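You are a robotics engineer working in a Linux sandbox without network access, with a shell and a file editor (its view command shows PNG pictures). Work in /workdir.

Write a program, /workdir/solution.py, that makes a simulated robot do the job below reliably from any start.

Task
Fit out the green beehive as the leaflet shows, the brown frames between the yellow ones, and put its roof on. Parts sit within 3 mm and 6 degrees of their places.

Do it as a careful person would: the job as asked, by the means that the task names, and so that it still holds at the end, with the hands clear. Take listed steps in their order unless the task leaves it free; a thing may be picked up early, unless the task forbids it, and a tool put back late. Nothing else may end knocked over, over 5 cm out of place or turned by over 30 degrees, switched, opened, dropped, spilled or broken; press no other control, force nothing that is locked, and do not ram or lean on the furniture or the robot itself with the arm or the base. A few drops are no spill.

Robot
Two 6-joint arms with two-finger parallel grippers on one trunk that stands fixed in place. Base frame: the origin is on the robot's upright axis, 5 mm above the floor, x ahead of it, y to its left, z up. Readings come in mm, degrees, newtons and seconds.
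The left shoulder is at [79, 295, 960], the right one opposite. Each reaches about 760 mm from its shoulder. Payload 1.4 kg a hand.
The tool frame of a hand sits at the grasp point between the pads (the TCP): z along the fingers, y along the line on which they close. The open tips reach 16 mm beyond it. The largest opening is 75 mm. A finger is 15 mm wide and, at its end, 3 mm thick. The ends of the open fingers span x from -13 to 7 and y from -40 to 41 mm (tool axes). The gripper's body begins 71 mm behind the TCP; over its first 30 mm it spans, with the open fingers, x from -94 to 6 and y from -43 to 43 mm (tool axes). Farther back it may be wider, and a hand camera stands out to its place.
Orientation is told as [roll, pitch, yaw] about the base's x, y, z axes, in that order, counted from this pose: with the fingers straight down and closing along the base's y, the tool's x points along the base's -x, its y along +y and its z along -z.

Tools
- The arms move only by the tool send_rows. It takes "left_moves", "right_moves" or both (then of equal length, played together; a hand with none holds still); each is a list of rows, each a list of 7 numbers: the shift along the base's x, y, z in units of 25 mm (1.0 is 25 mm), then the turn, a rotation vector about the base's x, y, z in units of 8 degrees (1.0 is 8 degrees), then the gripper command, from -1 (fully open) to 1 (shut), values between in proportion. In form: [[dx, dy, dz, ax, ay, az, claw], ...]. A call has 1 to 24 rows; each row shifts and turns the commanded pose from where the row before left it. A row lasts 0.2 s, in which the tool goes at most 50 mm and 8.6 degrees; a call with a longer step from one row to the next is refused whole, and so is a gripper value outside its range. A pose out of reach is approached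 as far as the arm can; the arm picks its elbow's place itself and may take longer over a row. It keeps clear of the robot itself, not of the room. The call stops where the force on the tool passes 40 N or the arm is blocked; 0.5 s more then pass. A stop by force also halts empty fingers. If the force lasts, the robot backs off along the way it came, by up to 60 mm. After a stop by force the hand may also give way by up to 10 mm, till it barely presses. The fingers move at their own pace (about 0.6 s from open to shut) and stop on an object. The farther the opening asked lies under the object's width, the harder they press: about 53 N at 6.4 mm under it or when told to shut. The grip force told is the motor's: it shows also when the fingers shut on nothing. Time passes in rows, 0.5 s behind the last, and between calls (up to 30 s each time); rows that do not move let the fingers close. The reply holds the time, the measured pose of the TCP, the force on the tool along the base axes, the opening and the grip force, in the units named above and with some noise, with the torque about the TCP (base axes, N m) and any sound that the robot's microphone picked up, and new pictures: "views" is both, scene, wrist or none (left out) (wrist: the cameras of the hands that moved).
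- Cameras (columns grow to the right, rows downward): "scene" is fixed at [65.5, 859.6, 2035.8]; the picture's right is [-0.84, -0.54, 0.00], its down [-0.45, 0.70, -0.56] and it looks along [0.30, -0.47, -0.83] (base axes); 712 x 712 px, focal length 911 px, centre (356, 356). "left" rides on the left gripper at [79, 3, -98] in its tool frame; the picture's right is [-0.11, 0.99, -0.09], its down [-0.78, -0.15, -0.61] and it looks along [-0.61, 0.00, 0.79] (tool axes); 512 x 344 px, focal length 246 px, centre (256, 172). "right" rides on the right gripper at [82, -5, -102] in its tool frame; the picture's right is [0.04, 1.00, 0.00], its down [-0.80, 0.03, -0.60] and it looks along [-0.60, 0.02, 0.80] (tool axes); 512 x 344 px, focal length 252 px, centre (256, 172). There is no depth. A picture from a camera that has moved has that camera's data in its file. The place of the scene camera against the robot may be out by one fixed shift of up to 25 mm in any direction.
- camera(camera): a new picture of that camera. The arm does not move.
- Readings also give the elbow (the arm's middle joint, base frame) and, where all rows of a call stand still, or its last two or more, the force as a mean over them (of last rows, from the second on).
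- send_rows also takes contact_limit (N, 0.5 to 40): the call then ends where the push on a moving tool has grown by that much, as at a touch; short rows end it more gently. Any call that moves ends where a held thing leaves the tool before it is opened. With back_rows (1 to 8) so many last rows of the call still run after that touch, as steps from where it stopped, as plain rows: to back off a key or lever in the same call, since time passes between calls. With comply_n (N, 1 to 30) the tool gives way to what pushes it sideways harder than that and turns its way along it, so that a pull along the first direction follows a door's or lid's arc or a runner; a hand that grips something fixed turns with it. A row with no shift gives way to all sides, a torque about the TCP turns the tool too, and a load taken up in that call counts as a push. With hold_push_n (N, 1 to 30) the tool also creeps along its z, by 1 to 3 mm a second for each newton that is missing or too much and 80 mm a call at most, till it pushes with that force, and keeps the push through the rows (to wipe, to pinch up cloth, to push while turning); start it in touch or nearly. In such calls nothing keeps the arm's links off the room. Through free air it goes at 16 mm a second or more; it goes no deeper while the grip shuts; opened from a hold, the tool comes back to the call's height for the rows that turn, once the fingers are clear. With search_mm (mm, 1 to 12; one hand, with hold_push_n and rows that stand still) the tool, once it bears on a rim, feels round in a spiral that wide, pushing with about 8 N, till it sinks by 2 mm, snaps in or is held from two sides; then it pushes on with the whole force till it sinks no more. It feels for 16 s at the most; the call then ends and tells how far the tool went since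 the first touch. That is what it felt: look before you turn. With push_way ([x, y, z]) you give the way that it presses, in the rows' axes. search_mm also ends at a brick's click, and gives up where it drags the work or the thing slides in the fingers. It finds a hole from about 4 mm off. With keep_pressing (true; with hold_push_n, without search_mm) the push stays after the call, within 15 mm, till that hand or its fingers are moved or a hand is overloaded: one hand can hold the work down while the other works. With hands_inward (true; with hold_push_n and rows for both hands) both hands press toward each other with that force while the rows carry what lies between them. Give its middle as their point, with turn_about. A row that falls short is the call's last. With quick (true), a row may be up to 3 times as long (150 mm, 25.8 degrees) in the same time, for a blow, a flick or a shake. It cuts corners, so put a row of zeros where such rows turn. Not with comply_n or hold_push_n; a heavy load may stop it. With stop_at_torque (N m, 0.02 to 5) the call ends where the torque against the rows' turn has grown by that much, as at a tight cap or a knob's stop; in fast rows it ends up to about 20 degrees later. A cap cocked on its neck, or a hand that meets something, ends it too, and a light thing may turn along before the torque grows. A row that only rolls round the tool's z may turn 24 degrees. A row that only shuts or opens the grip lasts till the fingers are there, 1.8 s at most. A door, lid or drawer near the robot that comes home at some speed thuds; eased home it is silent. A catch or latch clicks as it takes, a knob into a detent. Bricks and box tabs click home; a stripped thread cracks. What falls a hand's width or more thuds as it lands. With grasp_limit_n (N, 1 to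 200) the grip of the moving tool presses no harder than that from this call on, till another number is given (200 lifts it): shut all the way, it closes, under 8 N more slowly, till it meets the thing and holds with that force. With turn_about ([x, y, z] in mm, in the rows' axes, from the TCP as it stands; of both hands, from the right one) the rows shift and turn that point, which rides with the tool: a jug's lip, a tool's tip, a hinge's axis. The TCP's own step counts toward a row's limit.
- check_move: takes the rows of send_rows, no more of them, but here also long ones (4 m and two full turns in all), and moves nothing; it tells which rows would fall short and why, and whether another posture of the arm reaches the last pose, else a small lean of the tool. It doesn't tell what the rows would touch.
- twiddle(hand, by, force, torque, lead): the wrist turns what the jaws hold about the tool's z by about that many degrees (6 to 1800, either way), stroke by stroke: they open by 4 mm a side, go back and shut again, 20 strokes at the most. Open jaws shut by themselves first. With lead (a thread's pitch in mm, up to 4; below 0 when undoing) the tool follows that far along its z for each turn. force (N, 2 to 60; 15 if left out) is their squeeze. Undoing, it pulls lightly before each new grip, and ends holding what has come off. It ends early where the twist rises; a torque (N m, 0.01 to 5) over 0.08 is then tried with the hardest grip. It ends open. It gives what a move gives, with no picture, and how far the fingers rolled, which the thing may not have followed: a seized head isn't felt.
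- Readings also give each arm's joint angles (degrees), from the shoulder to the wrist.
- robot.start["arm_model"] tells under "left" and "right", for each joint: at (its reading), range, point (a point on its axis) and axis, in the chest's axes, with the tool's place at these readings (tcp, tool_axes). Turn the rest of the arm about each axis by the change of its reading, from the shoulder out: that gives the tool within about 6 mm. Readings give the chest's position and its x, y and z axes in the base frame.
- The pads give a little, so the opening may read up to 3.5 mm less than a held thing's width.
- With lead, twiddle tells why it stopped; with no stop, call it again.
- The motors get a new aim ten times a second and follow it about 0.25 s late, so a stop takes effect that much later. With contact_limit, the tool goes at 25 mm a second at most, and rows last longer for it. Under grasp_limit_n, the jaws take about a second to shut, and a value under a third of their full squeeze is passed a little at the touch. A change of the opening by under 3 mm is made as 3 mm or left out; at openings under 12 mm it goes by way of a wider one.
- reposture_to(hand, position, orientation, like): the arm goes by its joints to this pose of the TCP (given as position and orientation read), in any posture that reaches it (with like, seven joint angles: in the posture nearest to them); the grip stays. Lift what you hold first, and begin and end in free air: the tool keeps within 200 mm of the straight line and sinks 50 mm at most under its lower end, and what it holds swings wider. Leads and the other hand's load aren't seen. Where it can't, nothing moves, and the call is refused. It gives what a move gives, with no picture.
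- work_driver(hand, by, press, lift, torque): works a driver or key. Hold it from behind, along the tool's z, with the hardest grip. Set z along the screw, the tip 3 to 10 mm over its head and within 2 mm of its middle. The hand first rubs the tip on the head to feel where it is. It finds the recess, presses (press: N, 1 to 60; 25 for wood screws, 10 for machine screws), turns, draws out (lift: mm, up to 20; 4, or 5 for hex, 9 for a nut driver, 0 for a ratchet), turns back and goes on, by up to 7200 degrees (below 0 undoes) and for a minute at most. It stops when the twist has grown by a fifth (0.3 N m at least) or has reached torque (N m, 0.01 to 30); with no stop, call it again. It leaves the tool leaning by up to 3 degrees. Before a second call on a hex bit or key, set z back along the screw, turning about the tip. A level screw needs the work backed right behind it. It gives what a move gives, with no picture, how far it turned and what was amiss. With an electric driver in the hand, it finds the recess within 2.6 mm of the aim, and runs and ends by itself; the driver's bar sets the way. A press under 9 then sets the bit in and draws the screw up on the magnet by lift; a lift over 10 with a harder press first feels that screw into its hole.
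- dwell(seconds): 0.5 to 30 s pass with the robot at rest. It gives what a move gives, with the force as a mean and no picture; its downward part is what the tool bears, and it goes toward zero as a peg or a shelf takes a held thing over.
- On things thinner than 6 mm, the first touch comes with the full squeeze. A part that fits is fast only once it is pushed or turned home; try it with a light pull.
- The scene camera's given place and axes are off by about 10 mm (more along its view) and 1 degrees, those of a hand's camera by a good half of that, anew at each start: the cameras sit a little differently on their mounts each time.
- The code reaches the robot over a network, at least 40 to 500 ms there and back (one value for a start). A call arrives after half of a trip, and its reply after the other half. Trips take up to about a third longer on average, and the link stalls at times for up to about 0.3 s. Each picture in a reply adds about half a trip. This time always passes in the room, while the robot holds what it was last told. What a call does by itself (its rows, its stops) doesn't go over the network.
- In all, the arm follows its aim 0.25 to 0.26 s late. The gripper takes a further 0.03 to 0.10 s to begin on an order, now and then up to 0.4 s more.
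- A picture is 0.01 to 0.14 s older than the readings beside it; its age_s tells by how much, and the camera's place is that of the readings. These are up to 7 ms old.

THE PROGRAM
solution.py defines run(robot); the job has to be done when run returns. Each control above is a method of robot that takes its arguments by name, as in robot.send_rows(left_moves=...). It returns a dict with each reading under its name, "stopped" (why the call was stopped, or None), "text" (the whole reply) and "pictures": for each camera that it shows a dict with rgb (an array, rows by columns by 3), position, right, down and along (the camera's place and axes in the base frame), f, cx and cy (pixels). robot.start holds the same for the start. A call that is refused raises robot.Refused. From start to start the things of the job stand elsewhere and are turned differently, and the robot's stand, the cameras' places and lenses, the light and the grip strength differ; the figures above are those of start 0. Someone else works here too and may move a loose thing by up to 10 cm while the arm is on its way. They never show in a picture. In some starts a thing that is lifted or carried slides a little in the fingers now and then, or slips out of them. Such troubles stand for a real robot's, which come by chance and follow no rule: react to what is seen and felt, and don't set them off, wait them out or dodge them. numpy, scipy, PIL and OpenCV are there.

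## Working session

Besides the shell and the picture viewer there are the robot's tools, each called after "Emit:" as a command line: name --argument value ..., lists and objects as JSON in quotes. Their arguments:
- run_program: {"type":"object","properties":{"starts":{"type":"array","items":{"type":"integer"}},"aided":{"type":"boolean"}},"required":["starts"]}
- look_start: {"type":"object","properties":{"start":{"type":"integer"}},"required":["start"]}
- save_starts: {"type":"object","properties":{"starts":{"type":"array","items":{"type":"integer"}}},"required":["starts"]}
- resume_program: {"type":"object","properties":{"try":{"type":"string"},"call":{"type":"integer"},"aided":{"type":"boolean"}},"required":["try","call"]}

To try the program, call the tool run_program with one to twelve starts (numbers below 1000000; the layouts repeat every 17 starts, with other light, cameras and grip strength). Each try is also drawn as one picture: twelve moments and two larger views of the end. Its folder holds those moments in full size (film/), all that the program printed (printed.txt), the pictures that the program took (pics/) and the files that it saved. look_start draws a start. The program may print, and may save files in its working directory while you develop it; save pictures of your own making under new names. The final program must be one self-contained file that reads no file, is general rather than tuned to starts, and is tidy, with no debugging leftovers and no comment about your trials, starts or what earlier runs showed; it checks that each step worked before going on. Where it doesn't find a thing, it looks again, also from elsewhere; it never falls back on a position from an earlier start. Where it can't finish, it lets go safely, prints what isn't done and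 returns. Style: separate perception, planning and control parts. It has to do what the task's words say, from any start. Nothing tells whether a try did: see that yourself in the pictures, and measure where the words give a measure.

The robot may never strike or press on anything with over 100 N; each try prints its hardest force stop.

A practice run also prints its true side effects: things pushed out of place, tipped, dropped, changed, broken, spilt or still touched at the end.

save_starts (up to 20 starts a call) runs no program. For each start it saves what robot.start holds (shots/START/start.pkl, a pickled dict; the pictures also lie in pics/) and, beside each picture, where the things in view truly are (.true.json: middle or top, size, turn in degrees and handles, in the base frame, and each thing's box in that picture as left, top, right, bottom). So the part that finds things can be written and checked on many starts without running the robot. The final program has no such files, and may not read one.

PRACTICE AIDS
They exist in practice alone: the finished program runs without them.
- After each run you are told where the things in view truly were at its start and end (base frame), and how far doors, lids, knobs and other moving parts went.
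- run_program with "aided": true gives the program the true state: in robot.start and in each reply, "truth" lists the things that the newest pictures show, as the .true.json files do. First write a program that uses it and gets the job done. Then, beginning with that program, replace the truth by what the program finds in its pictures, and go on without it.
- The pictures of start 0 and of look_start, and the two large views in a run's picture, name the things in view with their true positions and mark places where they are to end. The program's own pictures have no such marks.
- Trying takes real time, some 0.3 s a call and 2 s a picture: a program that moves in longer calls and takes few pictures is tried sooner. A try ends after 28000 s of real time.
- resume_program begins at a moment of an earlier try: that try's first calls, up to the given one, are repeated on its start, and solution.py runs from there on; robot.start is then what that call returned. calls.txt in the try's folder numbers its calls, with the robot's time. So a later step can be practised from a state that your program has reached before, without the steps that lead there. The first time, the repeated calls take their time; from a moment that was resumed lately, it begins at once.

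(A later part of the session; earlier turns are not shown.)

View /workdir/tmp/a.png

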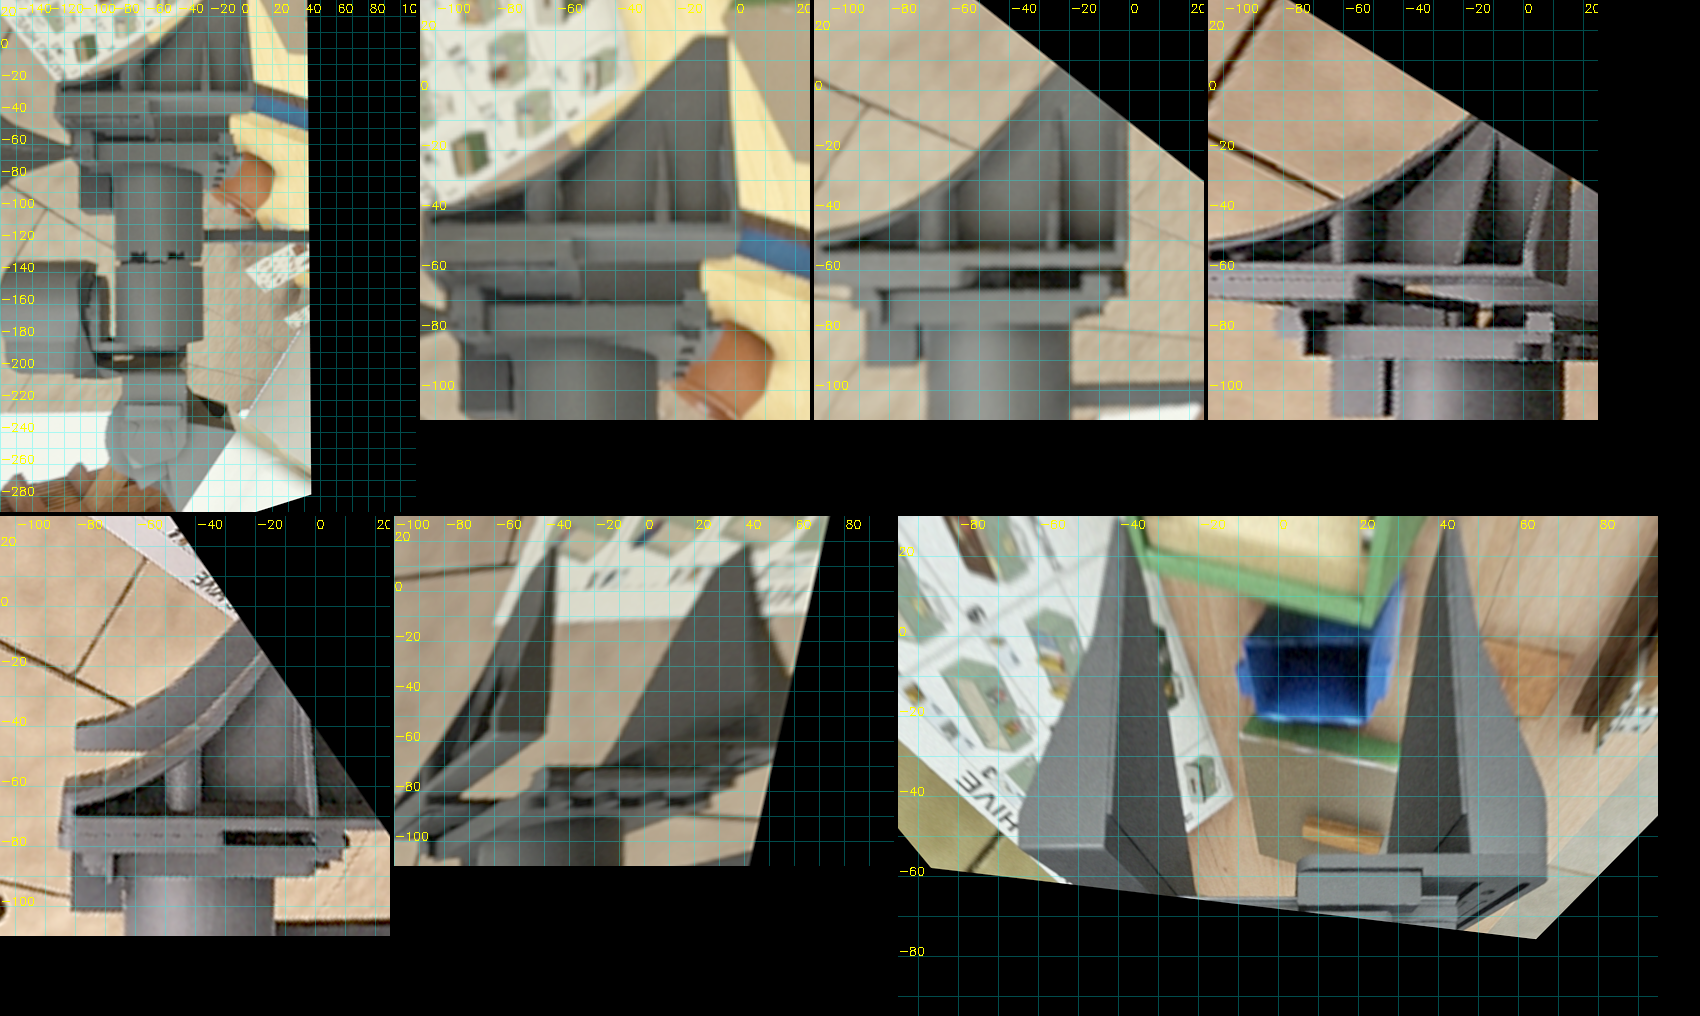

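```bash
cd /workdir; ls; ls dev tmp runs | head -100; wc -l dev/*.py
```

```text
dev
pics
runs
shots
solution.py
start0
tmp
dev:
ba.py
base0.py
collect1.py
collect2.py
dim.json
explore.py
kinid.py
models0.py
mont.py
vis0.py

runs:
002_start4
003_start0
004_start12
004_start3
004_start8
005_start13
005_start2
005_start7

tmp:
a.png
b.png
ba_004_start12.pkl
ba_004_start8.pkl
ba_005_start13.pkl
ba_005_start2.pkl
ba_005_start7.pkl
c7.pkl
g1.py
g2.py
gv.pkl
k2.py
k3.py
k4.py
kin.pkl
m0.png
m1.png
m2.png
ov.py
t1.py
t2.py
   76 dev/ba.py
   44 dev/base0.py
  162 dev/collect1.py
  191 dev/collect2.py
   91 dev/explore.py
   20 dev/kinid.py
  121 dev/models0.py
   23 dev/mont.py
  144 dev/vis0.py
  872 total
```

```bash
cd /workdir; cat dev/base0.py dev/explore.py
```

```text
import pickle, time
import numpy as np
from scipy.spatial.transform import Rotation as Ro
np.set_printoptions(precision=2, suppress=True, linewidth=160)
DOWN = np.diag([-1.0, 1.0, -1.0])
SIDE = {'left': 1.0, 'right': -1.0}
def rx(a):
    c, s = np.cos(a), np.sin(a); return np.array([[1, 0, 0], [0, c, -s], [0, s, c]])
def ry(a):
    c, s = np.cos(a), np.sin(a); return np.array([[c, 0, s], [0, 1, 0], [-s, 0, c]])
def rz(a):
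    c, s = np.cos(a), np.sin(a); return np.array([[c, -s, 0], [s, c, 0], [0, 0, 1]])
def from_reading(hand, a):
    s = SIDE[hand]
    return np.radians([-s * a[0], a[1], a[3], a[4], s * (a[5] - 90), s * a[6]])
def fk(hand, q, full=False):
    p0 = np.array([60, 300 * SIDE[hand], 960.0]); R0 = rz(q[0])
    p1 = p0 + R0 @ [20, 0, 0]; R1 = R0 @ ry(q[1])
    p2 = p1 + R1 @ [0, 0, 264]; R2 = R1 @ ry(q[2])
    p3 = p2 + R2 @ [-60, 0, 245]; R3 = R2 @ ry(q[3])
    p4 = p3 + R3 @ [0, 0, 74]; R4 = R3 @ rx(-q[4])
    R5 = R4 @ rz(-q[5]); p5 = p4 + R5 @ [44, 0, 166.3]
    if full:
        return [p0, p1, p2, p3, p4, p4, p5], [np.array([0, 0, 1.]), R0[:, 1], R0[:, 1], R0[:, 1], -R3[:, 0], -R4[:, 2]], [R0, R1, R2, R3, R4, R5]
    return p5, R5
def ik(hand, p, R):
    w = p - R @ [44, 0, 166.3] - [60, 300 * SIDE[hand], 960.0]
    q0 = np.arctan2(w[1], w[0]); L = rz(-q0) @ R
    pitch = np.arctan2(L[0, 2], L[2, 2]) % (2 * np.pi)
    r = np.hypot(w[0], w[1]) - 20 - 74 * np.sin(pitch); z = w[2] - 74 * np.cos(pitch)
    l2 = np.hypot(60, 245); c = (r * r + z * z - 264 ** 2 - l2 ** 2) / (2 * 264 * l2)
    if abs(c) > 1: return None
    e = np.arccos(c)
    q1 = np.arctan2(r, z) - np.arctan2(l2 * np.sin(e), 264 + l2 * c)
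    q2 = e + np.arctan2(60, 245); q3 = pitch - q1 - q2
    M = ry(-pitch) @ L
    q4 = np.arctan2(M[1, 2], M[2, 2]); q5 = np.arctan2(M[0, 1], M[0, 0])
    q = np.array([q0, q1, q2, q3, q4, q5]); d = np.degrees(q)
    if (d < [-145, -86, 22, -86, -86, -116]).any() or (d > [145, 116, 173, 86, 86, 116]).any(): return None
    return q
def pose_of(r, hand):
    return np.array(r[hand + '_position']), Ro.from_euler('xyz', r[hand + '_orientation'], degrees=True).as_matrix() @ DOWN
def ori(yaw, tilt, roll=0):
    return rz(np.radians(yaw)) @ ry(-np.radians(tilt)) @ DOWN @ rz(np.radians(roll))
class Arm:
    def __init__(s, robot, hand):
        s.robot, s.hand = robot, hand
        s.r = robot.start
        s.p, s.R = pose_of(s.r, hand); s.claw = -1
        s.q = from_reading(hand, s.r[hand + '_joint angles'])
        c = s.r['pictures'][hand]
        s.cp = s.R.T @ (c['position'] - s.p); s.cR = s.R.T @ np.array([c['right'], c['down'], c['along']]).T
    def rows(s, qs):
        out = []
        for q1 in qs:
            p1, R1 = fk(s.hand, q1)
            n = int(max(np.linalg.norm(p1 - s.p) / 30, np.degrees(np.abs(q1 - s.q)).max() / 5, np.degrees(Ro.from_matrix(R1 @ s.R.T).magnitude()) / 5.5)) + 1
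            q0 = s.q
            for k in range(1, n + 1):
                p, R = fk(s.hand, q0 + (q1 - q0) * k / n)
                out.append([*((p - s.p) / 25), *(np.degrees(Ro.from_matrix(R @ s.R.T).as_rotvec()) / 8), s.claw])
                s.p, s.R = p, R
            s.q = q1
        return [[float(v) for v in r] for r in out]
    def go(s, qs, **kw):
        rows = s.rows(qs) + [[0, 0, 0, 0, 0, 0, s.claw]] * 2
        for i in range(0, len(rows), 24):
            s.r = s.robot.send_rows(**{s.hand + '_moves': rows[i:i + 24]}, **kw)
            short = [v for k, v in s.r.items() if 'out of reach' in k]
            if s.r['stopped'] or short:
                print('STOPPED', s.r['stopped'], short)
                s.r = s.robot.send_rows(**{s.hand + '_moves': [[0, 0, 0, 0, 0, 0, s.claw]] * 2})
                s.p, s.R = pose_of(s.r, s.hand); s.q = from_reading(s.hand, s.r[s.hand + '_joint angles'])
                return None
        return s.r
    def ok(s, qs):
        keep = s.p, s.R, s.q
        rows = []
        for q1 in qs:
            q0 = s.q
            for t in np.linspace(0, 1, 24 // len(qs) + 1)[1:]:
                p, R = fk(s.hand, q0 + (q1 - q0) * t)
                rows.append([float(v) for v in [*((p - s.p) / 25), *(np.degrees(Ro.from_matrix(R @ s.R.T).as_rotvec()) / 8), s.claw]])
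                s.p, s.R = p, R
            s.q = q1
        s.p, s.R, s.q = keep
        t = s.robot.check_move(**{s.hand + '_moves': rows})['text']
        CHECKS.append((s.hand, s.q, qs, t))
        return 'fall short' not in t
CHECKS = []
HANDPTS = np.array([[-3, y, z, 12] for y in (-2, 2) for z in (8, -15)] + [[x, y, -50, 26] for x in (-20, -60) for y in (-12, 12)] + [[x, y, -88, 30] for x in (-15, -75) for y in (-35, 35)] + [[-44, 0, -125, 42], [85, 0, -108, 24], [40, 0, -115, 15]], float)
def spheres(hand, q):
    P, A, Rs = fk(hand, q, True)
    pts = [np.c_[HANDPTS[:, :3] @ Rs[5].T + P[6], HANDPTS[:, 3]]]
    for a, b, n in ((1, 2, 5), (2, 3, 5), (3, 4, 2)):
        pts.append(np.c_[np.linspace(P[a], P[b], n), np.full(n, 48)])
    pts.append([[*(P[4] - Rs[3][:, 0] * 60), 42]])
    return np.vstack(pts)
def clearance(hand, q, boxes, other, table):
    S = spheres(hand, q)
    d = (S[:, 2] - S[:, 3]).min() - table
    for c, R, h in boxes:
        e = np.maximum(np.abs((S[:, :3] - c) @ R) - h, 0)
        d = min(d, (np.linalg.norm(e, axis=1) - S[:, 3]).min())
    e = np.maximum(np.abs(S[:13, :3] - [0, 0, 880]) - [120, 450, 45], 0)
    d = min(d, (np.linalg.norm(e, axis=1) - S[:13, 3]).min())
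    d = min(d, (np.linalg.norm(S[:13, None, :3] - S[None, 15:19, :3], axis=2) - S[:13, None, 3] - 48).min())
    d = min(d, (np.linalg.norm(S[:, None, :3] - other[None, :, :3], axis=2) - S[:, None, 3] - other[None, :, 3]).min())
    return d
def plan(arm, q1, free, rng):
    def seg(a, b):
        n = int(np.abs(a - b).max() / 0.04) + 2
        return all(free(a + (b - a) * t) for t in np.linspace(0, 1, n)[1:])
    if seg(arm.q, q1): return [q1]
    for k in range(150):
        m = (arm.q + q1) / 2 + rng.normal(size=6) * (0.1 + k * 0.003) + [0, -0.15, 0, 0, 0, 0]
        c = ik(arm.hand, *fk(arm.hand, m))
        if c is None or np.abs(c - m).max() > 1e-3: continue
        if free(m) and seg(arm.q, m) and seg(m, q1): return [m, q1]
def view_pose(arm, target, dist, az, el, roll, row=85):
    d = np.array([np.cos(el) * np.cos(az), np.cos(el) * np.sin(az), -np.sin(el)])
    ray = arm.cR @ np.array([0, (row - 172) / 250, 1]); ray /= np.linalg.norm(ray)
    side = np.array([-np.sin(az), np.cos(az), 0])
    R = Ro.align_vectors([d, side], [ray, [0, 1, 0]], weights=[1000, 1])[0].as_matrix()
    R = Ro.from_rotvec(d * roll).as_matrix() @ R
    return target - d * dist - R @ arm.cp, R
LOG = []
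def snap(robot, arms, cam, tag):
    r = robot.camera(camera=cam)
    e = dict(r['pictures'][cam]); e['cam'] = cam; e['tag'] = tag
    rr = arms[cam].r if cam in arms else robot.dwell(seconds=0.5)
    e['read'] = {k: v for k, v in rr.items() if k not in ('pictures', 'text', 'truth')}
    e['cmd'] = {h: a.q.copy() for h, a in arms.items()}; e['truth'] = r.get('truth')
    LOG.append(e)
    return e
```

```bash
cd /workdir; cat dev/vis0.py dev/models0.py; cat dev/dim.json
```

```text
import cv2, itertools
from base0 import *
COL = ['none','table','green','liner','metal','black','blue','cork','yellow','brood','white','board','pale','red','orange','lid','handle','wood','vent','comb','robot']
CI = {c:i for i,c in enumerate(COL)}
def box(x0,x1,y0,y1,z0,z1,c): return (0,[min(x0,x1),min(y0,y1),z0],[max(x0,x1),max(y0,y1),z1],CI[c])
def cbox(w,d,z0,z1,c,x=0,y=0): return box(x-w/2,x+w/2,y-d/2,y+d/2,z0,z1,c)
def cyl(d,z0,z1,c,x=0,y=0): return (1,[x-d/2,y-d/2,z0],[x+d/2,y+d/2,z1],CI[c])
def hole(d,z0,z1,c,x=0,y=0): return (2,[x-d/2,y-d/2,z0],[x+d/2,y+d/2,z1],CI[c])
class Shape:
    def __init__(s, prims, step=3.0):
        s.set(prims)
        F,T,I=[],[],[]
        for i,k in enumerate(s.kind):
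            size=s.hi[i]-s.lo[i]
            if k==0:
                for a in range(3):
                    n=max(1,int(size[a]/step*(1 if size[a]<60 else 0.7)))
                    for c in itertools.product((0,1),repeat=2):
                        f=np.zeros((n,3)); f[:,a]=(np.arange(n)+.8)/(n+.6); f[:,[(a+1)%3,(a+2)%3]]=c
                        F.append(f); T.append(np.tile(np.eye(3)[a],(n,1))); I+=[i]*n
            else:
                n=max(12,int(size[0]*np.pi/step*1.3)); a=np.arange(n)*2*np.pi/n
                for z in (0,1):
                    F.append(np.c_[.5+.5*np.cos(a),.5+.5*np.sin(a),np.full(n,z)]); T.append(np.c_[-np.sin(a),np.cos(a),0*a]); I+=[i]*n
        s.F,s.T,s.I=np.vstack(F),np.vstack(T),np.array(I)
    def set(s,prims):
        s.kind=np.array([p[0] for p in prims]); s.lo=np.array([p[1] for p in prims],float); s.hi=np.array([p[2] for p in prims],float); s.col=np.array([p[3] for p in prims])
        s.mid=(s.lo.min(0)+s.hi.max(0))/2; s.rad=np.linalg.norm(s.hi.max(0)-s.mid)
    def pts(s,F,I): return s.lo[I]+F*(s.hi[I]-s.lo[I])
    def samples(s,eye):
        F,T,I=[s.F],[s.T],[s.I]
        for i in np.flatnonzero(s.kind==1):
            size=s.hi[i]-s.lo[i]; d=eye[:2]-(s.lo[i,:2]+size[:2]/2)
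            b=np.arctan2(d[1],d[0]); w=np.arccos(min(1,size[0]/2/np.hypot(*d))); n=max(2,int(size[2]/2))
            for a in (b-w,b+w):
                F.append(np.c_[np.full(n,.5+.5*np.cos(a)),np.full(n,.5+.5*np.sin(a)),(np.arange(n)+.8)/(n+.6)]); T.append(np.tile([0,0,1.],(n,1))); I.append(np.full(n,i))
        return np.vstack(F),np.vstack(T),np.concatenate(I)
    def cast(s,o,D):
        D=np.where(np.abs(D)<1e-9,1e-9,D); inv=1/D
        near=[];far=[]
        for a in range(3):
            t0=np.outer(inv[:,a],s.lo[:,a]+.02-o[a]); t1=np.outer(inv[:,a],s.hi[:,a]-.02-o[a])
            near.append(np.minimum(t0,t1)); far.append(np.maximum(t0,t1))
        for i in np.flatnonzero(s.kind):
            c=o[:2]-(s.lo[i,:2]+s.hi[i,:2])/2; r=(s.hi[i,0]-s.lo[i,0])/2+(-.05 if s.kind[i]==1 else .05)
            A=(D[:,:2]**2).sum(1); B=D[:,:2]@c; disc=B*B-A*(c@c-r*r); root=np.where(disc>0,np.sqrt(np.abs(disc)),-1e3)
            near[0][:,i]=near[1][:,i]=(-B-root)/A; far[0][:,i]=far[1][:,i]=(-B+root)/A
        tn=np.maximum(np.maximum(near[0],near[1]),near[2]); tf=np.minimum(np.minimum(far[0],far[1]),far[2])
        for i in np.flatnonzero(s.kind==2):
            ins=(tn[:,0]>=near[0][:,i])&(tn[:,0]<=far[0][:,i])
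            tn[ins,0]=near[0][ins,0]=far[0][ins,i]; tn[:,i]=np.inf
        tn[(tn>tf)|(tn<0)]=np.inf
        k=tn.argmin(1); r=np.arange(len(D))
        return tn[r,k],k,np.argmax([n[r,k] for n in near],0)
class Body:
    def __init__(s,name,shape,p,R,scale): s.name,s.shape,s.p,s.R,s.s=name,shape,np.array(p,float),R,scale
def cast(o,D,bodies,table):
    t=np.where(D[:,2]<0,(table-o[2])/np.minimum(D[:,2],-1e-9),np.inf); col=np.where(np.isfinite(t),1,0); face=np.zeros(len(D),int); who=np.full(len(D),-1)
    for j,b in enumerate(bodies):
        c=b.p+b.R@b.shape.mid*b.s-o; along=D@c; r=b.shape.rad*b.s
        m=np.flatnonzero((c@c-along**2<r*r)&(along>-r)&(along-r<t))
        if not len(m): continue
        tt,k,ax=b.shape.cast((o-b.p)@b.R/b.s,D[m]@b.R); tt=tt*b.s; h=tt<t[m]; m=m[h]
        t[m]=tt[h]; col[m]=b.shape.col[k[h]]; face[m]=ax[h]; who[m]=j
    return t,who,col,face
def soft(v,lo,hi,w): return np.clip(np.minimum(v-lo,hi-v)/w+1,0,1)
HSV={'green':(75,150,.3,1,.04,1),'blue':(195,240,.4,1,.04,1),'yellow':(38,62,.6,1,.3,1),'red':(-20,12,.5,1,.2,1),'orange':(14,34,.55,1,.3,1),
     'brood':(0,28,.45,.9,.1,.8),'board':(-10,30,.2,.75,.08,.7),'cork':(15,35,.5,.9,.15,.85),'handle':(15,35,.5,.9,.15,.85),'wood':(12,38,.5,1,.08,.75),'white':(-60,300,0,.25,.4,1),'black':(-60,300,0,1,0,.18),
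     'liner':(20,55,.25,.8,.1,1),'lid':(-60,300,0,.35,.25,1),'robot':(-60,300,0,.45,0,.45)}
class Pic:
    def __init__(s,e):
        s.e=e; s.rgb=e['rgb']; s.p=np.array(e['position'],float); s.R=Ro.from_matrix(np.array([e['right'],e['down'],e['along']]).T).as_matrix()
        s.p0,s.R0=s.p.copy(),s.R.copy(); s.f=e['f']; s.c=np.array([e['cx'],e['cy']])-.5; s.size=np.array(s.rgb.shape[1::-1]); s.mask=None
    def project(s,X):
        Y=(X-s.p)@s.R; z=np.maximum(Y[:,2:],1e-3); return Y[:,:2]/z*s.f+s.c,Y[:,2]
    def rays(s,uv):
        D=np.c_[(uv-s.c)/s.f,np.ones(len(uv))]@s.R.T; return D/np.linalg.norm(D,axis=1)[:,None]
def like(rgb,col):
    hsv=cv2.cvtColor(rgb,cv2.COLOR_RGB2HSV); h=(hsv[...,0]+60)%360-60; out=np.full(rgb.shape[:2],-1.0)
    for c in np.unique(col):
        if COL[c] in HSV:
            m=col==c; a=HSV[COL[c]]; out[m]=soft(h[m],a[0],a[1],10)*soft(hsv[m,:,1],a[2],a[3],.15)*soft(hsv[m,:,2],a[4],a[5],.1)
    return out
def edges(pic,bodies,table,which,thin=2.2):
    out=[]
    for j in which:
        b=bodies[j]; F,T,I=b.shape.samples((pic.p-b.p)@b.R/b.s); X=b.shape.pts(F,I)*b.s@b.R.T+b.p
        uv,z=pic.project(X); m=(z>30)&(uv>4).all(1)&(uv<pic.size-5).all(1)
        if pic.mask is not None: m[m]=~pic.mask[uv[m,1].astype(int),uv[m,0].astype(int)]
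        out.append((F[m],T[m]@b.R.T,I[m],X[m],np.full(m.sum(),j)))
    F,T,I,X,J=[np.concatenate(a) for a in zip(*out)]
    if not len(X): return None
    D=X-pic.p; d=np.linalg.norm(D,axis=1); m=cast(pic.p,D/d[:,None],bodies,table-2)[0]>d-.6
    F,T,I,X,J,d=[a[m] for a in (F,T,I,X,J,d)]
    if not len(X): return None
    uv,_=pic.project(X); t=pic.project(X+T)[0]-uv; ln=np.linalg.norm(t,axis=1)+1e-9; t/=ln[:,None]; n=np.c_[-t[:,1],t[:,0]]
    dep,who,col,face=[a.reshape(4,-1) for a in cast(pic.p,pic.rays(np.vstack([uv+n*k for k in (-thin,-.4,.4,thin)])),bodies,table)]
    lab=col*3+face
    real=(lab[1]!=lab[2])|(np.abs(np.minimum(dep[1],1e4)-np.minimum(dep[2],1e4))>25); clean=(lab[0]==lab[1])&(lab[2]==lab[3]); pure=(col[0]==col[1])&(col[2]==col[3])&(col[1]!=col[2])
    w=np.minimum(1,ln*3/3)*np.where(clean,1,np.where(pure,.2,0))
    m=real&(w>0.02)
    if m.sum()<5: return None
    return dict(F=F[m],I=I[m],J=J[m],X=X[m],uv=uv[m],n=n[m],w=w[m],ca=col[0][m],cb=col[3][m])
def search(pic,E,rng,K=4):
    if not hasattr(pic,'sm'): pic.sm=cv2.GaussianBlur(pic.rgb.astype(np.float32)/255,(0,0),.6)
    st=.5 if rng<8 else 1.; g=int(round(1/st)); pad=int(round(2.5/st)); k=np.arange(-int(rng/st)-pad,int(rng/st)+pad+1)*st
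    n=E['n']; t=np.c_[n[:,1],-n[:,0]]; prof=0
    for a in (-1.2,0,1.2):
        P=(E['uv'][:,None]+n[:,None]*k[None,:,None]+t[:,None]*a).astype(np.float32)
        prof=prof+cv2.remap(pic.sm,P,None,cv2.INTER_CUBIC,borderMode=cv2.BORDER_REPLICATE)/3
    prof=np.clip(prof,0,1)
    G=np.zeros(prof.shape[:2]); G[:,1:-1]=np.linalg.norm(prof[:,2:]-prof[:,:-2],axis=2)/(2*st)
    la,lb=like(prof,E['ca']),like(prof,E['cb']); same=(E['ca']==E['cb'])[:,None]
    A=np.where(la<0,np.where(lb<0,.6,1-.75*lb),la); B=np.where(lb<0,np.where(la<0,.6,1-.75*la),lb)
    c=slice(pad,-pad); Gc=G[:,c]; Gm,Gp=G[:,pad-1:-pad-1],G[:,pad+1:len(k)-pad+1]
    rel=Gc/(.25+prof[:,c].max(2))
    S=rel**2/(rel**2+.05**2)*(.08+A[:,:-2*pad])*(.08+B[:,2*pad:])*(Gc>=Gm)*(Gc>Gp)*np.where(same,.6,1)
    top=np.argsort(-S,1)[:,:K]; tk=lambda a:np.take_along_axis(a,top,1)
    den=tk(Gm)+tk(Gp)-2*tk(Gc)
    E['off']=k[c][top]+st*np.clip(.5*(tk(Gm)-tk(Gp))/np.minimum(den,-1e-9),-.5,.5); E['S']=tk(S)
    return E
def assign(E,shift,sig):
    r=E['off']-shift[:,None]; p=E['S']*np.exp(-.5*(r/sig)**2); tot=p.sum(1)
    return (p*r).sum(1)/(tot+1e-12),tot/(tot+.15)*E['w']
def jac(pic,X,n):
    Y=(X-pic.p)@pic.R; return (np.c_[n,-(n*Y[:,:2]).sum(1)/Y[:,2]]*pic.f/Y[:,2:])@pic.R.T
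def fit_cam(pic,bodies,table,which,ranges=(20,8,3),sp=10,sr=.04):
    for rng in ranges:
        E=edges(pic,bodies,table,which,2.2)
        if E is None: return None
        search(pic,E,rng)
        for sig in np.geomspace(rng*.6,max(.7,rng*.1),10):
            r,w=assign(E,((pic.project(E['X'])[0]-E['uv'])*E['n']).sum(1),sig)
            g=jac(pic,E['X'],E['n']); J=-np.c_[g,np.cross(E['X']-pic.p,g)]; W=w/sig**2*.2
            Pr=np.diag([1/sp**2]*3+[1/sr**2]*3); x=np.r_[pic.p-pic.p0,Ro.from_matrix(pic.R@pic.R0.T).as_rotvec()]
            H=J.T@(J*W[:,None]); d=np.linalg.solve(H+Pr,J.T@(W*r)-Pr@x)
            pic.p=pic.p+d[:3]; pic.R=Ro.from_rotvec(d[3:]).as_matrix()@pic.R
    pic.H=H; pic.q=w.sum()/E['w'].sum(); pic.n=w.sum(); pic.rms=np.sqrt((w*r*r).sum()/w.sum()); E['r'],E['wt']=r,w
    return E
def draw(pic,E,sc=2):
    im=cv2.resize(pic.rgb,None,fx=sc,fy=sc,interpolation=cv2.INTER_CUBIC)
    if E is not None:
        for uv,w,w0 in zip(pic.project(E['X'])[0],E.get('wt',E['w']),E['w']): cv2.circle(im,tuple(np.round((uv+.5)*sc-.5).astype(int)),1 if sc>1 else 0,(0,255,255) if w>.4*w0 else (255,0,255),-1)
    return im
from vis0 import *
PM=(-1,1)
def hive(d):
    L,W,H,w=d['L']/2,d['W']/2,d['H'],d['wall']
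    P=[box(-L,L,-W,W,0,d['floor'],'green')]
    for s in PM:
        P+=[box(-L,L,s*W,s*(W-w),0,H,'green'),box(s*L,s*(L-w),-W,W,0,H,'green')]
        P+=[box(-L+w,L-w,s*(W-w),s*d['liny'],d['floor'],d['ledge'],'liner'),box(s*(L-w),s*d['linx'],-W+w,W-w,d['floor'],d['endz'],'liner')]
    if 'gx0' in d:
        for gx in (d['gx0'],d['gx1']):
            P+=[box(gx-d['go'],gx+d['go'],-W,-W-d['gd2'],d['gz0'],d['gz1'],'metal'),box(gx-d['ew'],gx+d['ew'],-W,-W-.2,d['ez0'],d['ez1'],'black')]
            for s in PM:
                P+=[box(gx+s*d['gi'],gx+s*d['go'],-W,-W-d['gd1'],d['gz1'],d['gz3'],'metal'),box(gx+s*d['gl'],gx+s*d['go'],-W-d['gd1'],-W-d['gd2'],d['gz1'],d['gz2'],'metal')]
        for s in PM:
            gx=d['gx0']
            P+=[box(gx+s*d['bl'],gx+s*d['bo'],-W,-W-d['bd'],d['bz0'],d['bz1'],'metal'),box(gx+s*d['bi'],gx+s*d['bo'],-W,-W-d['bd'],d['bz1'],d['bz2'],'metal'),box(gx+s*d['bl2'],gx+s*d['bo'],-W,-W-d['bd2'],d['bz2'],d['bz3'],'metal')]
        for k in range(9):
            if f'sa{k}' in d:
                P+=[box(d[f'sa{k}'],d[f'sb{k}'],s*(W-w),s*d['spy'],d['ledge'],d['spz'],'metal') for s in PM]
    return P
def roof(d): return [cbox(d['L'],d['W'],0,d['h1'],'green'),cbox(d['L2'],d['W2'],d['h1'],d['h2'],'lid'),cbox(d['hl'],d['hw'],d['h2'],d['H'],'handle')]
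def crown(d):
    P=[cbox(d['L'],d['W'],0,d['t'],'board'),cbox(d['kl'],d['kw'],d['t'],d['H'],'pale',d['kx'],d['ky'])]
    if 'd0' in d: P+=[hole(d['d0'],0,d['t'],'board',d['x0'],d['y0']),hole(d['d1'],0,d['t'],'board',d['x1'],d['y1'])]
    return P
def feeder(d):
    w,l,H,t=d['w']/2,d['l']/2,d['H'],d['t']
    P=[box(-w,w,-l,l,0,3,'blue')]
    for s in PM: P+=[box(s*w,s*(w-t),-l,l,0,H,'blue'),box(-w,w,s*l,s*(l-t),0,H,'blue'),box(-d['lw']/2,d['lw']/2,s*l,s*d['L']/2,d['lz0'],d['lz1'],'blue')]
    return P
def floatm(d): return [cbox(d['w'],d['l'],0,d['t'],'cork'),cyl(d['d'],d['t'],d['H'],'handle')]
def landing(d): return [cbox(d['w'],d['l'],0,d['t'],'white'),box(-d['kw']/2,d['kw']/2,d['ky0'],d['ky1'],d['t'],d['H'],'white')]
def plug(c): return lambda d: [cyl(d['ds'],0,d['hs'],c),cyl(d['d'],d['hs'],d['H'],c)]
def slide(c): return lambda d: [cbox(d['w'],d['t'],0,d['H'],c),box(-d['kw']/2,d['kw']/2,-d['t']/2,-d['kl'],d['kz0'],d['kz1'],c)]
def frame(c):
    def f(d):
        P=[cbox(d['w'],d['L'],d['H']-d['t'],d['H'],c)]
        return P+[cbox(d['bw'],d['bl'],0,d['H']-d['t'],'comb')]
    return f
MODELS={'hive box':(hive,'hive'),'hive roof':(roof,'roof'),'crown board':(crown,'crown'),'syrup feeder':(feeder,'feeder'),'cork float':(floatm,'float'),'landing board':(landing,'landing'),
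 'cell plug':(plug('orange'),'plug'),'feed bung':(plug('red'),'bung'),'entrance slide':(slide('yellow'),'slide'),'vent slide':(slide('vent'),'slide'),
 'honey frame':(frame('yellow'),'frame'),'brood frame':(frame('brood'),'frame'),'queen excluder':(frame('white'),'excl')}
DIM=dict(hive=dict(L=246,W=140,H=143.5,wall=6,floor=8,liny=53,linx=108,ledge=122,endz=134),roof=dict(L=262.5,W=157.6,L2=262.5,W2=157.6,h1=36,h2=38,hl=90,hw=18,H=62),
 crown=dict(L=230,W=124,t=6,kl=40,kw=14,kx=0,ky=0,H=26),feeder=dict(w=48,l=102,H=84,t=2.5,lw=20,L=124,lz0=72,lz1=84),float=dict(w=39,l=92,t=8,d=12,H=76),
 landing=dict(w=70,l=52,t=4,kw=24,ky0=-26,ky1=-18,H=22),plug=dict(ds=21,hs=9,d=31,H=25),bung=dict(ds=30,hs=9,d=40,H=25),slide=dict(w=40,t=4,H=60,kw=12,kl=22,kz0=46,kz1=58),
 frame=dict(w=18,L=124,t=12,H=106,bw=14,bl=100),excl=dict(w=12,L=124,t=12,H=117,bw=4,bl=100))
def make_bodies(truth,DIM,scale=None):
    s=scale or np.mean([t['size'][0]/n for t in truth for k,n in (('hive box',246),('crown board',230)) if t['name']==k])
    B=[]
    for t in truth:
        if t['name'] not in MODELS: continue
        f,k=MODELS[t['name']]; sh=Shape(f(DIM[k])); R=rz(np.radians(t['yaw'])); mid=sh.mid.copy(); ss=s
        if k=='hive': mid[1]=DIM[k]['W']/2-172.6/2
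        if k=='holder': ss=t['size'][0]/120
        b=Body(t['name'],sh,np.array(t['centre'])-R@mid*ss,R,ss); b.f,b.k=f,k; B.append(b)
    return B,np.mean([b.p[2] for b in B if b.k in('hive','roof','crown','feeder','float','landing','plug','bung')])
def finger_masks(L):
    M={}
    for h in SIDE:
        for shut in (0,1):
            ims=[e['rgb'].max(2) for e in L if e['cam']==h and (e['read'][h+'_finger_gap']<5 if shut else e['read'][h+'_finger_gap']>70)]
            if len(ims)>12:
                m=(np.percentile(ims,70,axis=0)<85).astype(np.uint8); m[:120]=0
                m=cv2.morphologyEx(m,cv2.MORPH_OPEN,np.ones((3,3))); m=cv2.morphologyEx(m,cv2.MORPH_CLOSE,np.ones((25,25)))
                M[h,shut]=cv2.dilate(m,np.ones((11,11)))>0
    return M
def load(run,DIM,upto=None):
    D=pickle.load(open(f'/workdir/runs/{run}/log.pkl','rb')); L=D['log'][:upto]; M=finger_masks(L); pics=[]
    truth=list(D['truth'])
    for e in L:
        for t in e['truth'] or []:
            if t['name'] not in [u['name'] for u in truth]: truth.append(t)
    B,table=make_bodies(truth,DIM)
    for i,e in enumerate(L):
        p=Pic(e); p.i=i; p.cam=e['cam']
        if e['tag']=='fingers': continue
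        if e['cam']!='scene':
            p.mask=M.get((e['cam'],int(e['read'][e['cam']+'_finger_gap']<5)))
            if p.mask is None: continue
        pics.append(p)
    return pics,B,table
def rect(pic,b,axis,val,u0,u1,v0,v1,res=3,grid=10):
    ax=[a for a in range(3) if a!=axis]
    U,V=np.meshgrid(np.arange(u0,u1,1/res),np.arange(v1,v0,-1/res)); P=np.zeros(U.shape+(3,)); P[...,ax[0]]=U; P[...,ax[1]]=V; P[...,axis]=val
    uv,_=pic.project(P.reshape(-1,3)*b.s@b.R.T+b.p)
    im=cv2.remap(pic.rgb[:,:,::-1].copy(),uv.reshape(U.shape+(2,)).astype(np.float32),None,cv2.INTER_CUBIC); im=(255*(im/255)**.75).astype(np.uint8); o=im.copy()
    for u in range(int(np.ceil(u0/grid))*grid,int(u1),grid):
        cv2.line(o,(int((u-u0)*res),0),(int((u-u0)*res),len(im)),(255,255,0),1)
    for v in range(int(np.ceil(v0/grid))*grid,int(v1),grid):
        cv2.line(o,(0,int((v1-v)*res)),(im.shape[1],int((v1-v)*res)),(255,255,0),1)
    im=cv2.addWeighted(im,.7,o,.3,0)
    for u in range(int(np.ceil(u0/20))*20,int(u1),20): cv2.putText(im,str(u),(int((u-u0)*res)+1,12),0,.4,(0,255,255),1)
    for v in range(int(np.ceil(v0/20))*20,int(v1),20): cv2.putText(im,str(v),(0,int((v1-v)*res)-1),0,.4,(0,255,255),1)
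    return im
def tile(ims,width,out='/workdir/tmp/a.png'):
    x=y=h=0; pos=[]
    for im in ims:
        if x+im.shape[1]>width: x=0; y+=h+4; h=0
        pos.append((x,y)); x+=im.shape[1]+4; h=max(h,len(im))
    C=np.zeros((y+h,width,3),np.uint8)
    for im,(x,y) in zip(ims,pos): C[y:y+len(im),x:x+im.shape[1]]=im
    cv2.imwrite(out,C)
def rack(d):
    L,W=d['L']/2,d['W']/2
    P=[box(-L,L,-W,W,0,d['t'],'wood')]
    for s in PM:
        P+=[box(-L,L,s*d['ry0'],s*d['ry1'],d['rz0'],d['rz1'],'wood')]
        for u in PM:
            P+=[box(u*L,u*d['px'],s*d['ry0'],s*d['ry1'],d['t'],d['rz0'],'wood')]
            P+=[box(u*a,u*b,s*d['ry0'],s*d['ry1'],d['rz1'],d['H'],'wood') for a,b in ((d['a0'],d['b0']),(d['a1'],d['b1']),(d['a2'],L))]
    return P
def holder(d): return [cbox(120,50,0,d['t'],'wood')]+[box(-60,60,s*d['y0'],s*d['y1'],d['t'],d['H'],'wood') for s in PM]
MODELS['frame rest']=(rack,'rack'); MODELS['slide holder']=(holder,'holder')
DIM['rack']=dict(L=195,W=128.6,t=6,ry0=54,ry1=64.3,rz0=90,rz1=112,px=87,H=117.6,a0=10,b0=28,a1=48,b1=66,a2=86)
DIM['holder']=dict(t=6,y0=3,y1=8,H=28)
DIM['hive'].update(gx0=-50,gx1=55,go=25.5,gi=21,gl=15.5,gd1=6,gd2=9,gz0=19,gz1=23,gz2=57,gz3=60,ew=14,ez0=26,ez1=42,bl=30,bl2=30,bi=36,bo=42,bd=32.6,bd2=28,bz0=5,bz1=10,bz2=16,bz3=19,spy=53,spz=128)
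for k,(a,b) in enumerate([(-105,-100),(-80,-66),(-46,-32),(-12,2),(22,33),(47,69),(88,105)]): DIM['hive'][f'sa{k}']=a; DIM['hive'][f'sb{k}']=b
DIM['crown'].update(d0=22,x0=-56,y0=0,d1=30,x1=78,y1=30,kl=44,kw=16)
import json,os
if os.path.exists('/workdir/dev/dim.json'):
    for k,v in json.load(open('/workdir/dev/dim.json')).items(): DIM[k].update(v)
{"hive": {"L": 245.54963730239612, "W": 140.12844654449785, "H": 142.31046895466204, "wall": 6.651363212268949, "floor": 13.406370222084144, "liny": 54.201840103124695, "linx": 106.79172159978567, "ledge": 119.04597210879894, "endz": 134.95812495684658, "gx0": -50.36508121918252, "gx1": 55.370725442632185, "go": 25.197570670940628, "gi": 20.89096886714856, "gl": 15.973230124901571, "gd1": 5.495726797746911, "gd2": 8.272146415069495, "gz0": 18.00470204475375, "gz1": 18.944541217517042, "gz2": 55.26115719571017, "gz3": 59.04620280741182, "ew": 13.035397903897728, "ez0": 22.955629905532092, "ez1": 40.99409225528469, "bl": 29.321768501809633, "bl2": 29.163692515270046, "bi": 35.73475312849233, "bo": 42.28353284705975, "bd": 32.31902309306681, "bd2": 28.081599483892337, "bz0": 1.094832450843061, "bz1": 7.2465867189365945, "bz2": 13.937748798058246, "bz3": 17.016838235616248, "spy": 54.09782872318788, "spz": 125.67432033582195, "sa0": -101.96859888903509, "sb0": -101.86867928712446, "sa1": -79.81101119448023, "sb1": -66.08937672261226, "sa2": -45.767771550552595, "sb2": -32.08269103953551, "sa3": -11.469107451372041, "sb3": 2.3012361986391863, "sa4": 22.243859888623476, "sb4": 33.105738821921705, "sa5": 47.66151099502656, "sb5": 69.16360502188586, "sa6": 90.04888576656714, "sb6": 105.71709789483425}, "roof": {"L": 262.4748998191943, "W": 157.07299989146514, "L2": 261.3650088189855, "W2": 156.88749957063794, "h1": 33.234495908288025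, "h2": 39.66647502729551, "hl": 98.67613613962946, "hw": 15.928076379503008, "H": 60.695477552151274}, "crown": {"L": 229.91495061446415, "W": 124.37932934764122, "t": 6.998255824170559, "kl": 43.483960730088775, "kw": 15.334551977107935, "kx": 0.2659466287606361, "ky": -0.12625853195285205, "H": 24.76174902451281, "d0": 22.60005464110525, "x0": -56.17668733797108, "y0": -0.10251176783349986, "d1": 31.594226439679804, "x1": 79.42196520697702, "y1": 30.073115054889175}, "feeder": {"w": 46.230672859677945, "l": 100.3769018449445, "H": 83.66033916398432, "t": 1.8822544194744806, "lw": 17.635390854512636, "L": 123.7177588057211, "lz0": 70.1111405199471, "lz1": 83.53581157717635}, "float": {"w": 38.16226358505871, "l": 91.61738265452571, "t": 6.616720680514224, "d": 11.752336791167762, "H": 74.57787400448112}, "landing": {"w": 70.35830339501865, "l": 52.0875870613407, "t": 5.139909997571324, "kw": 29.150958396942233, "ky0": -25.88978436285974, "ky1": -16.425851983831915, "H": 20.882503510504172}, "plug": {"ds": 8.106544244578675, "hs": 7.943977307496124, "d": 30.5367124844124, "H": 23.381321016033375}, "bung": {"ds": 30.06749797221676, "hs": 7.864781959687217, "d": 39.25397974104632, "H": 23.712603374993662}, "slide": {"w": 39.97916339469135, "t": 4.052787933430436, "H": 59.988997081133846, "kw": 13.444694510906743, "kl": 21.785493235802576, "kz0": 44.42302831877489, "kz1": 59.466517580480875}, "frame": {"w": 18.02481036346948, "L": 123.97069426378498, "t": 13.747753877228865, "H": 105.94560833547516, "bw": 17.920149576051507, "bl": 97.7135795519821}, "excl": {"w": 12.283230074903553, "L": 124.13337259725913, "t": 13.269299780365598, "H": 116.99507909980083, "bw": 3.5908897906808783, "bl": 105.42142844694112}, "rack": {"L": 194.13827171356692, "W": 127.82520799785651, "t": 4.423299152901664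, "ry0": 55.390873409980806, "ry1": 64.0627192718376, "rz0": 92.08088543267114, "rz1": 111.79194734886812, "px": 88.08073912574758, "H": 116.73052148488088, "a0": 8.09482804035519, "b0": 27.479164729723625, "a1": 48.8243227252199, "b1": 65.81498486763327, "a2": 87.3664951485736}, "holder": {"t": 6, "y0": 3, "y1": 8, "H": 28}}
```

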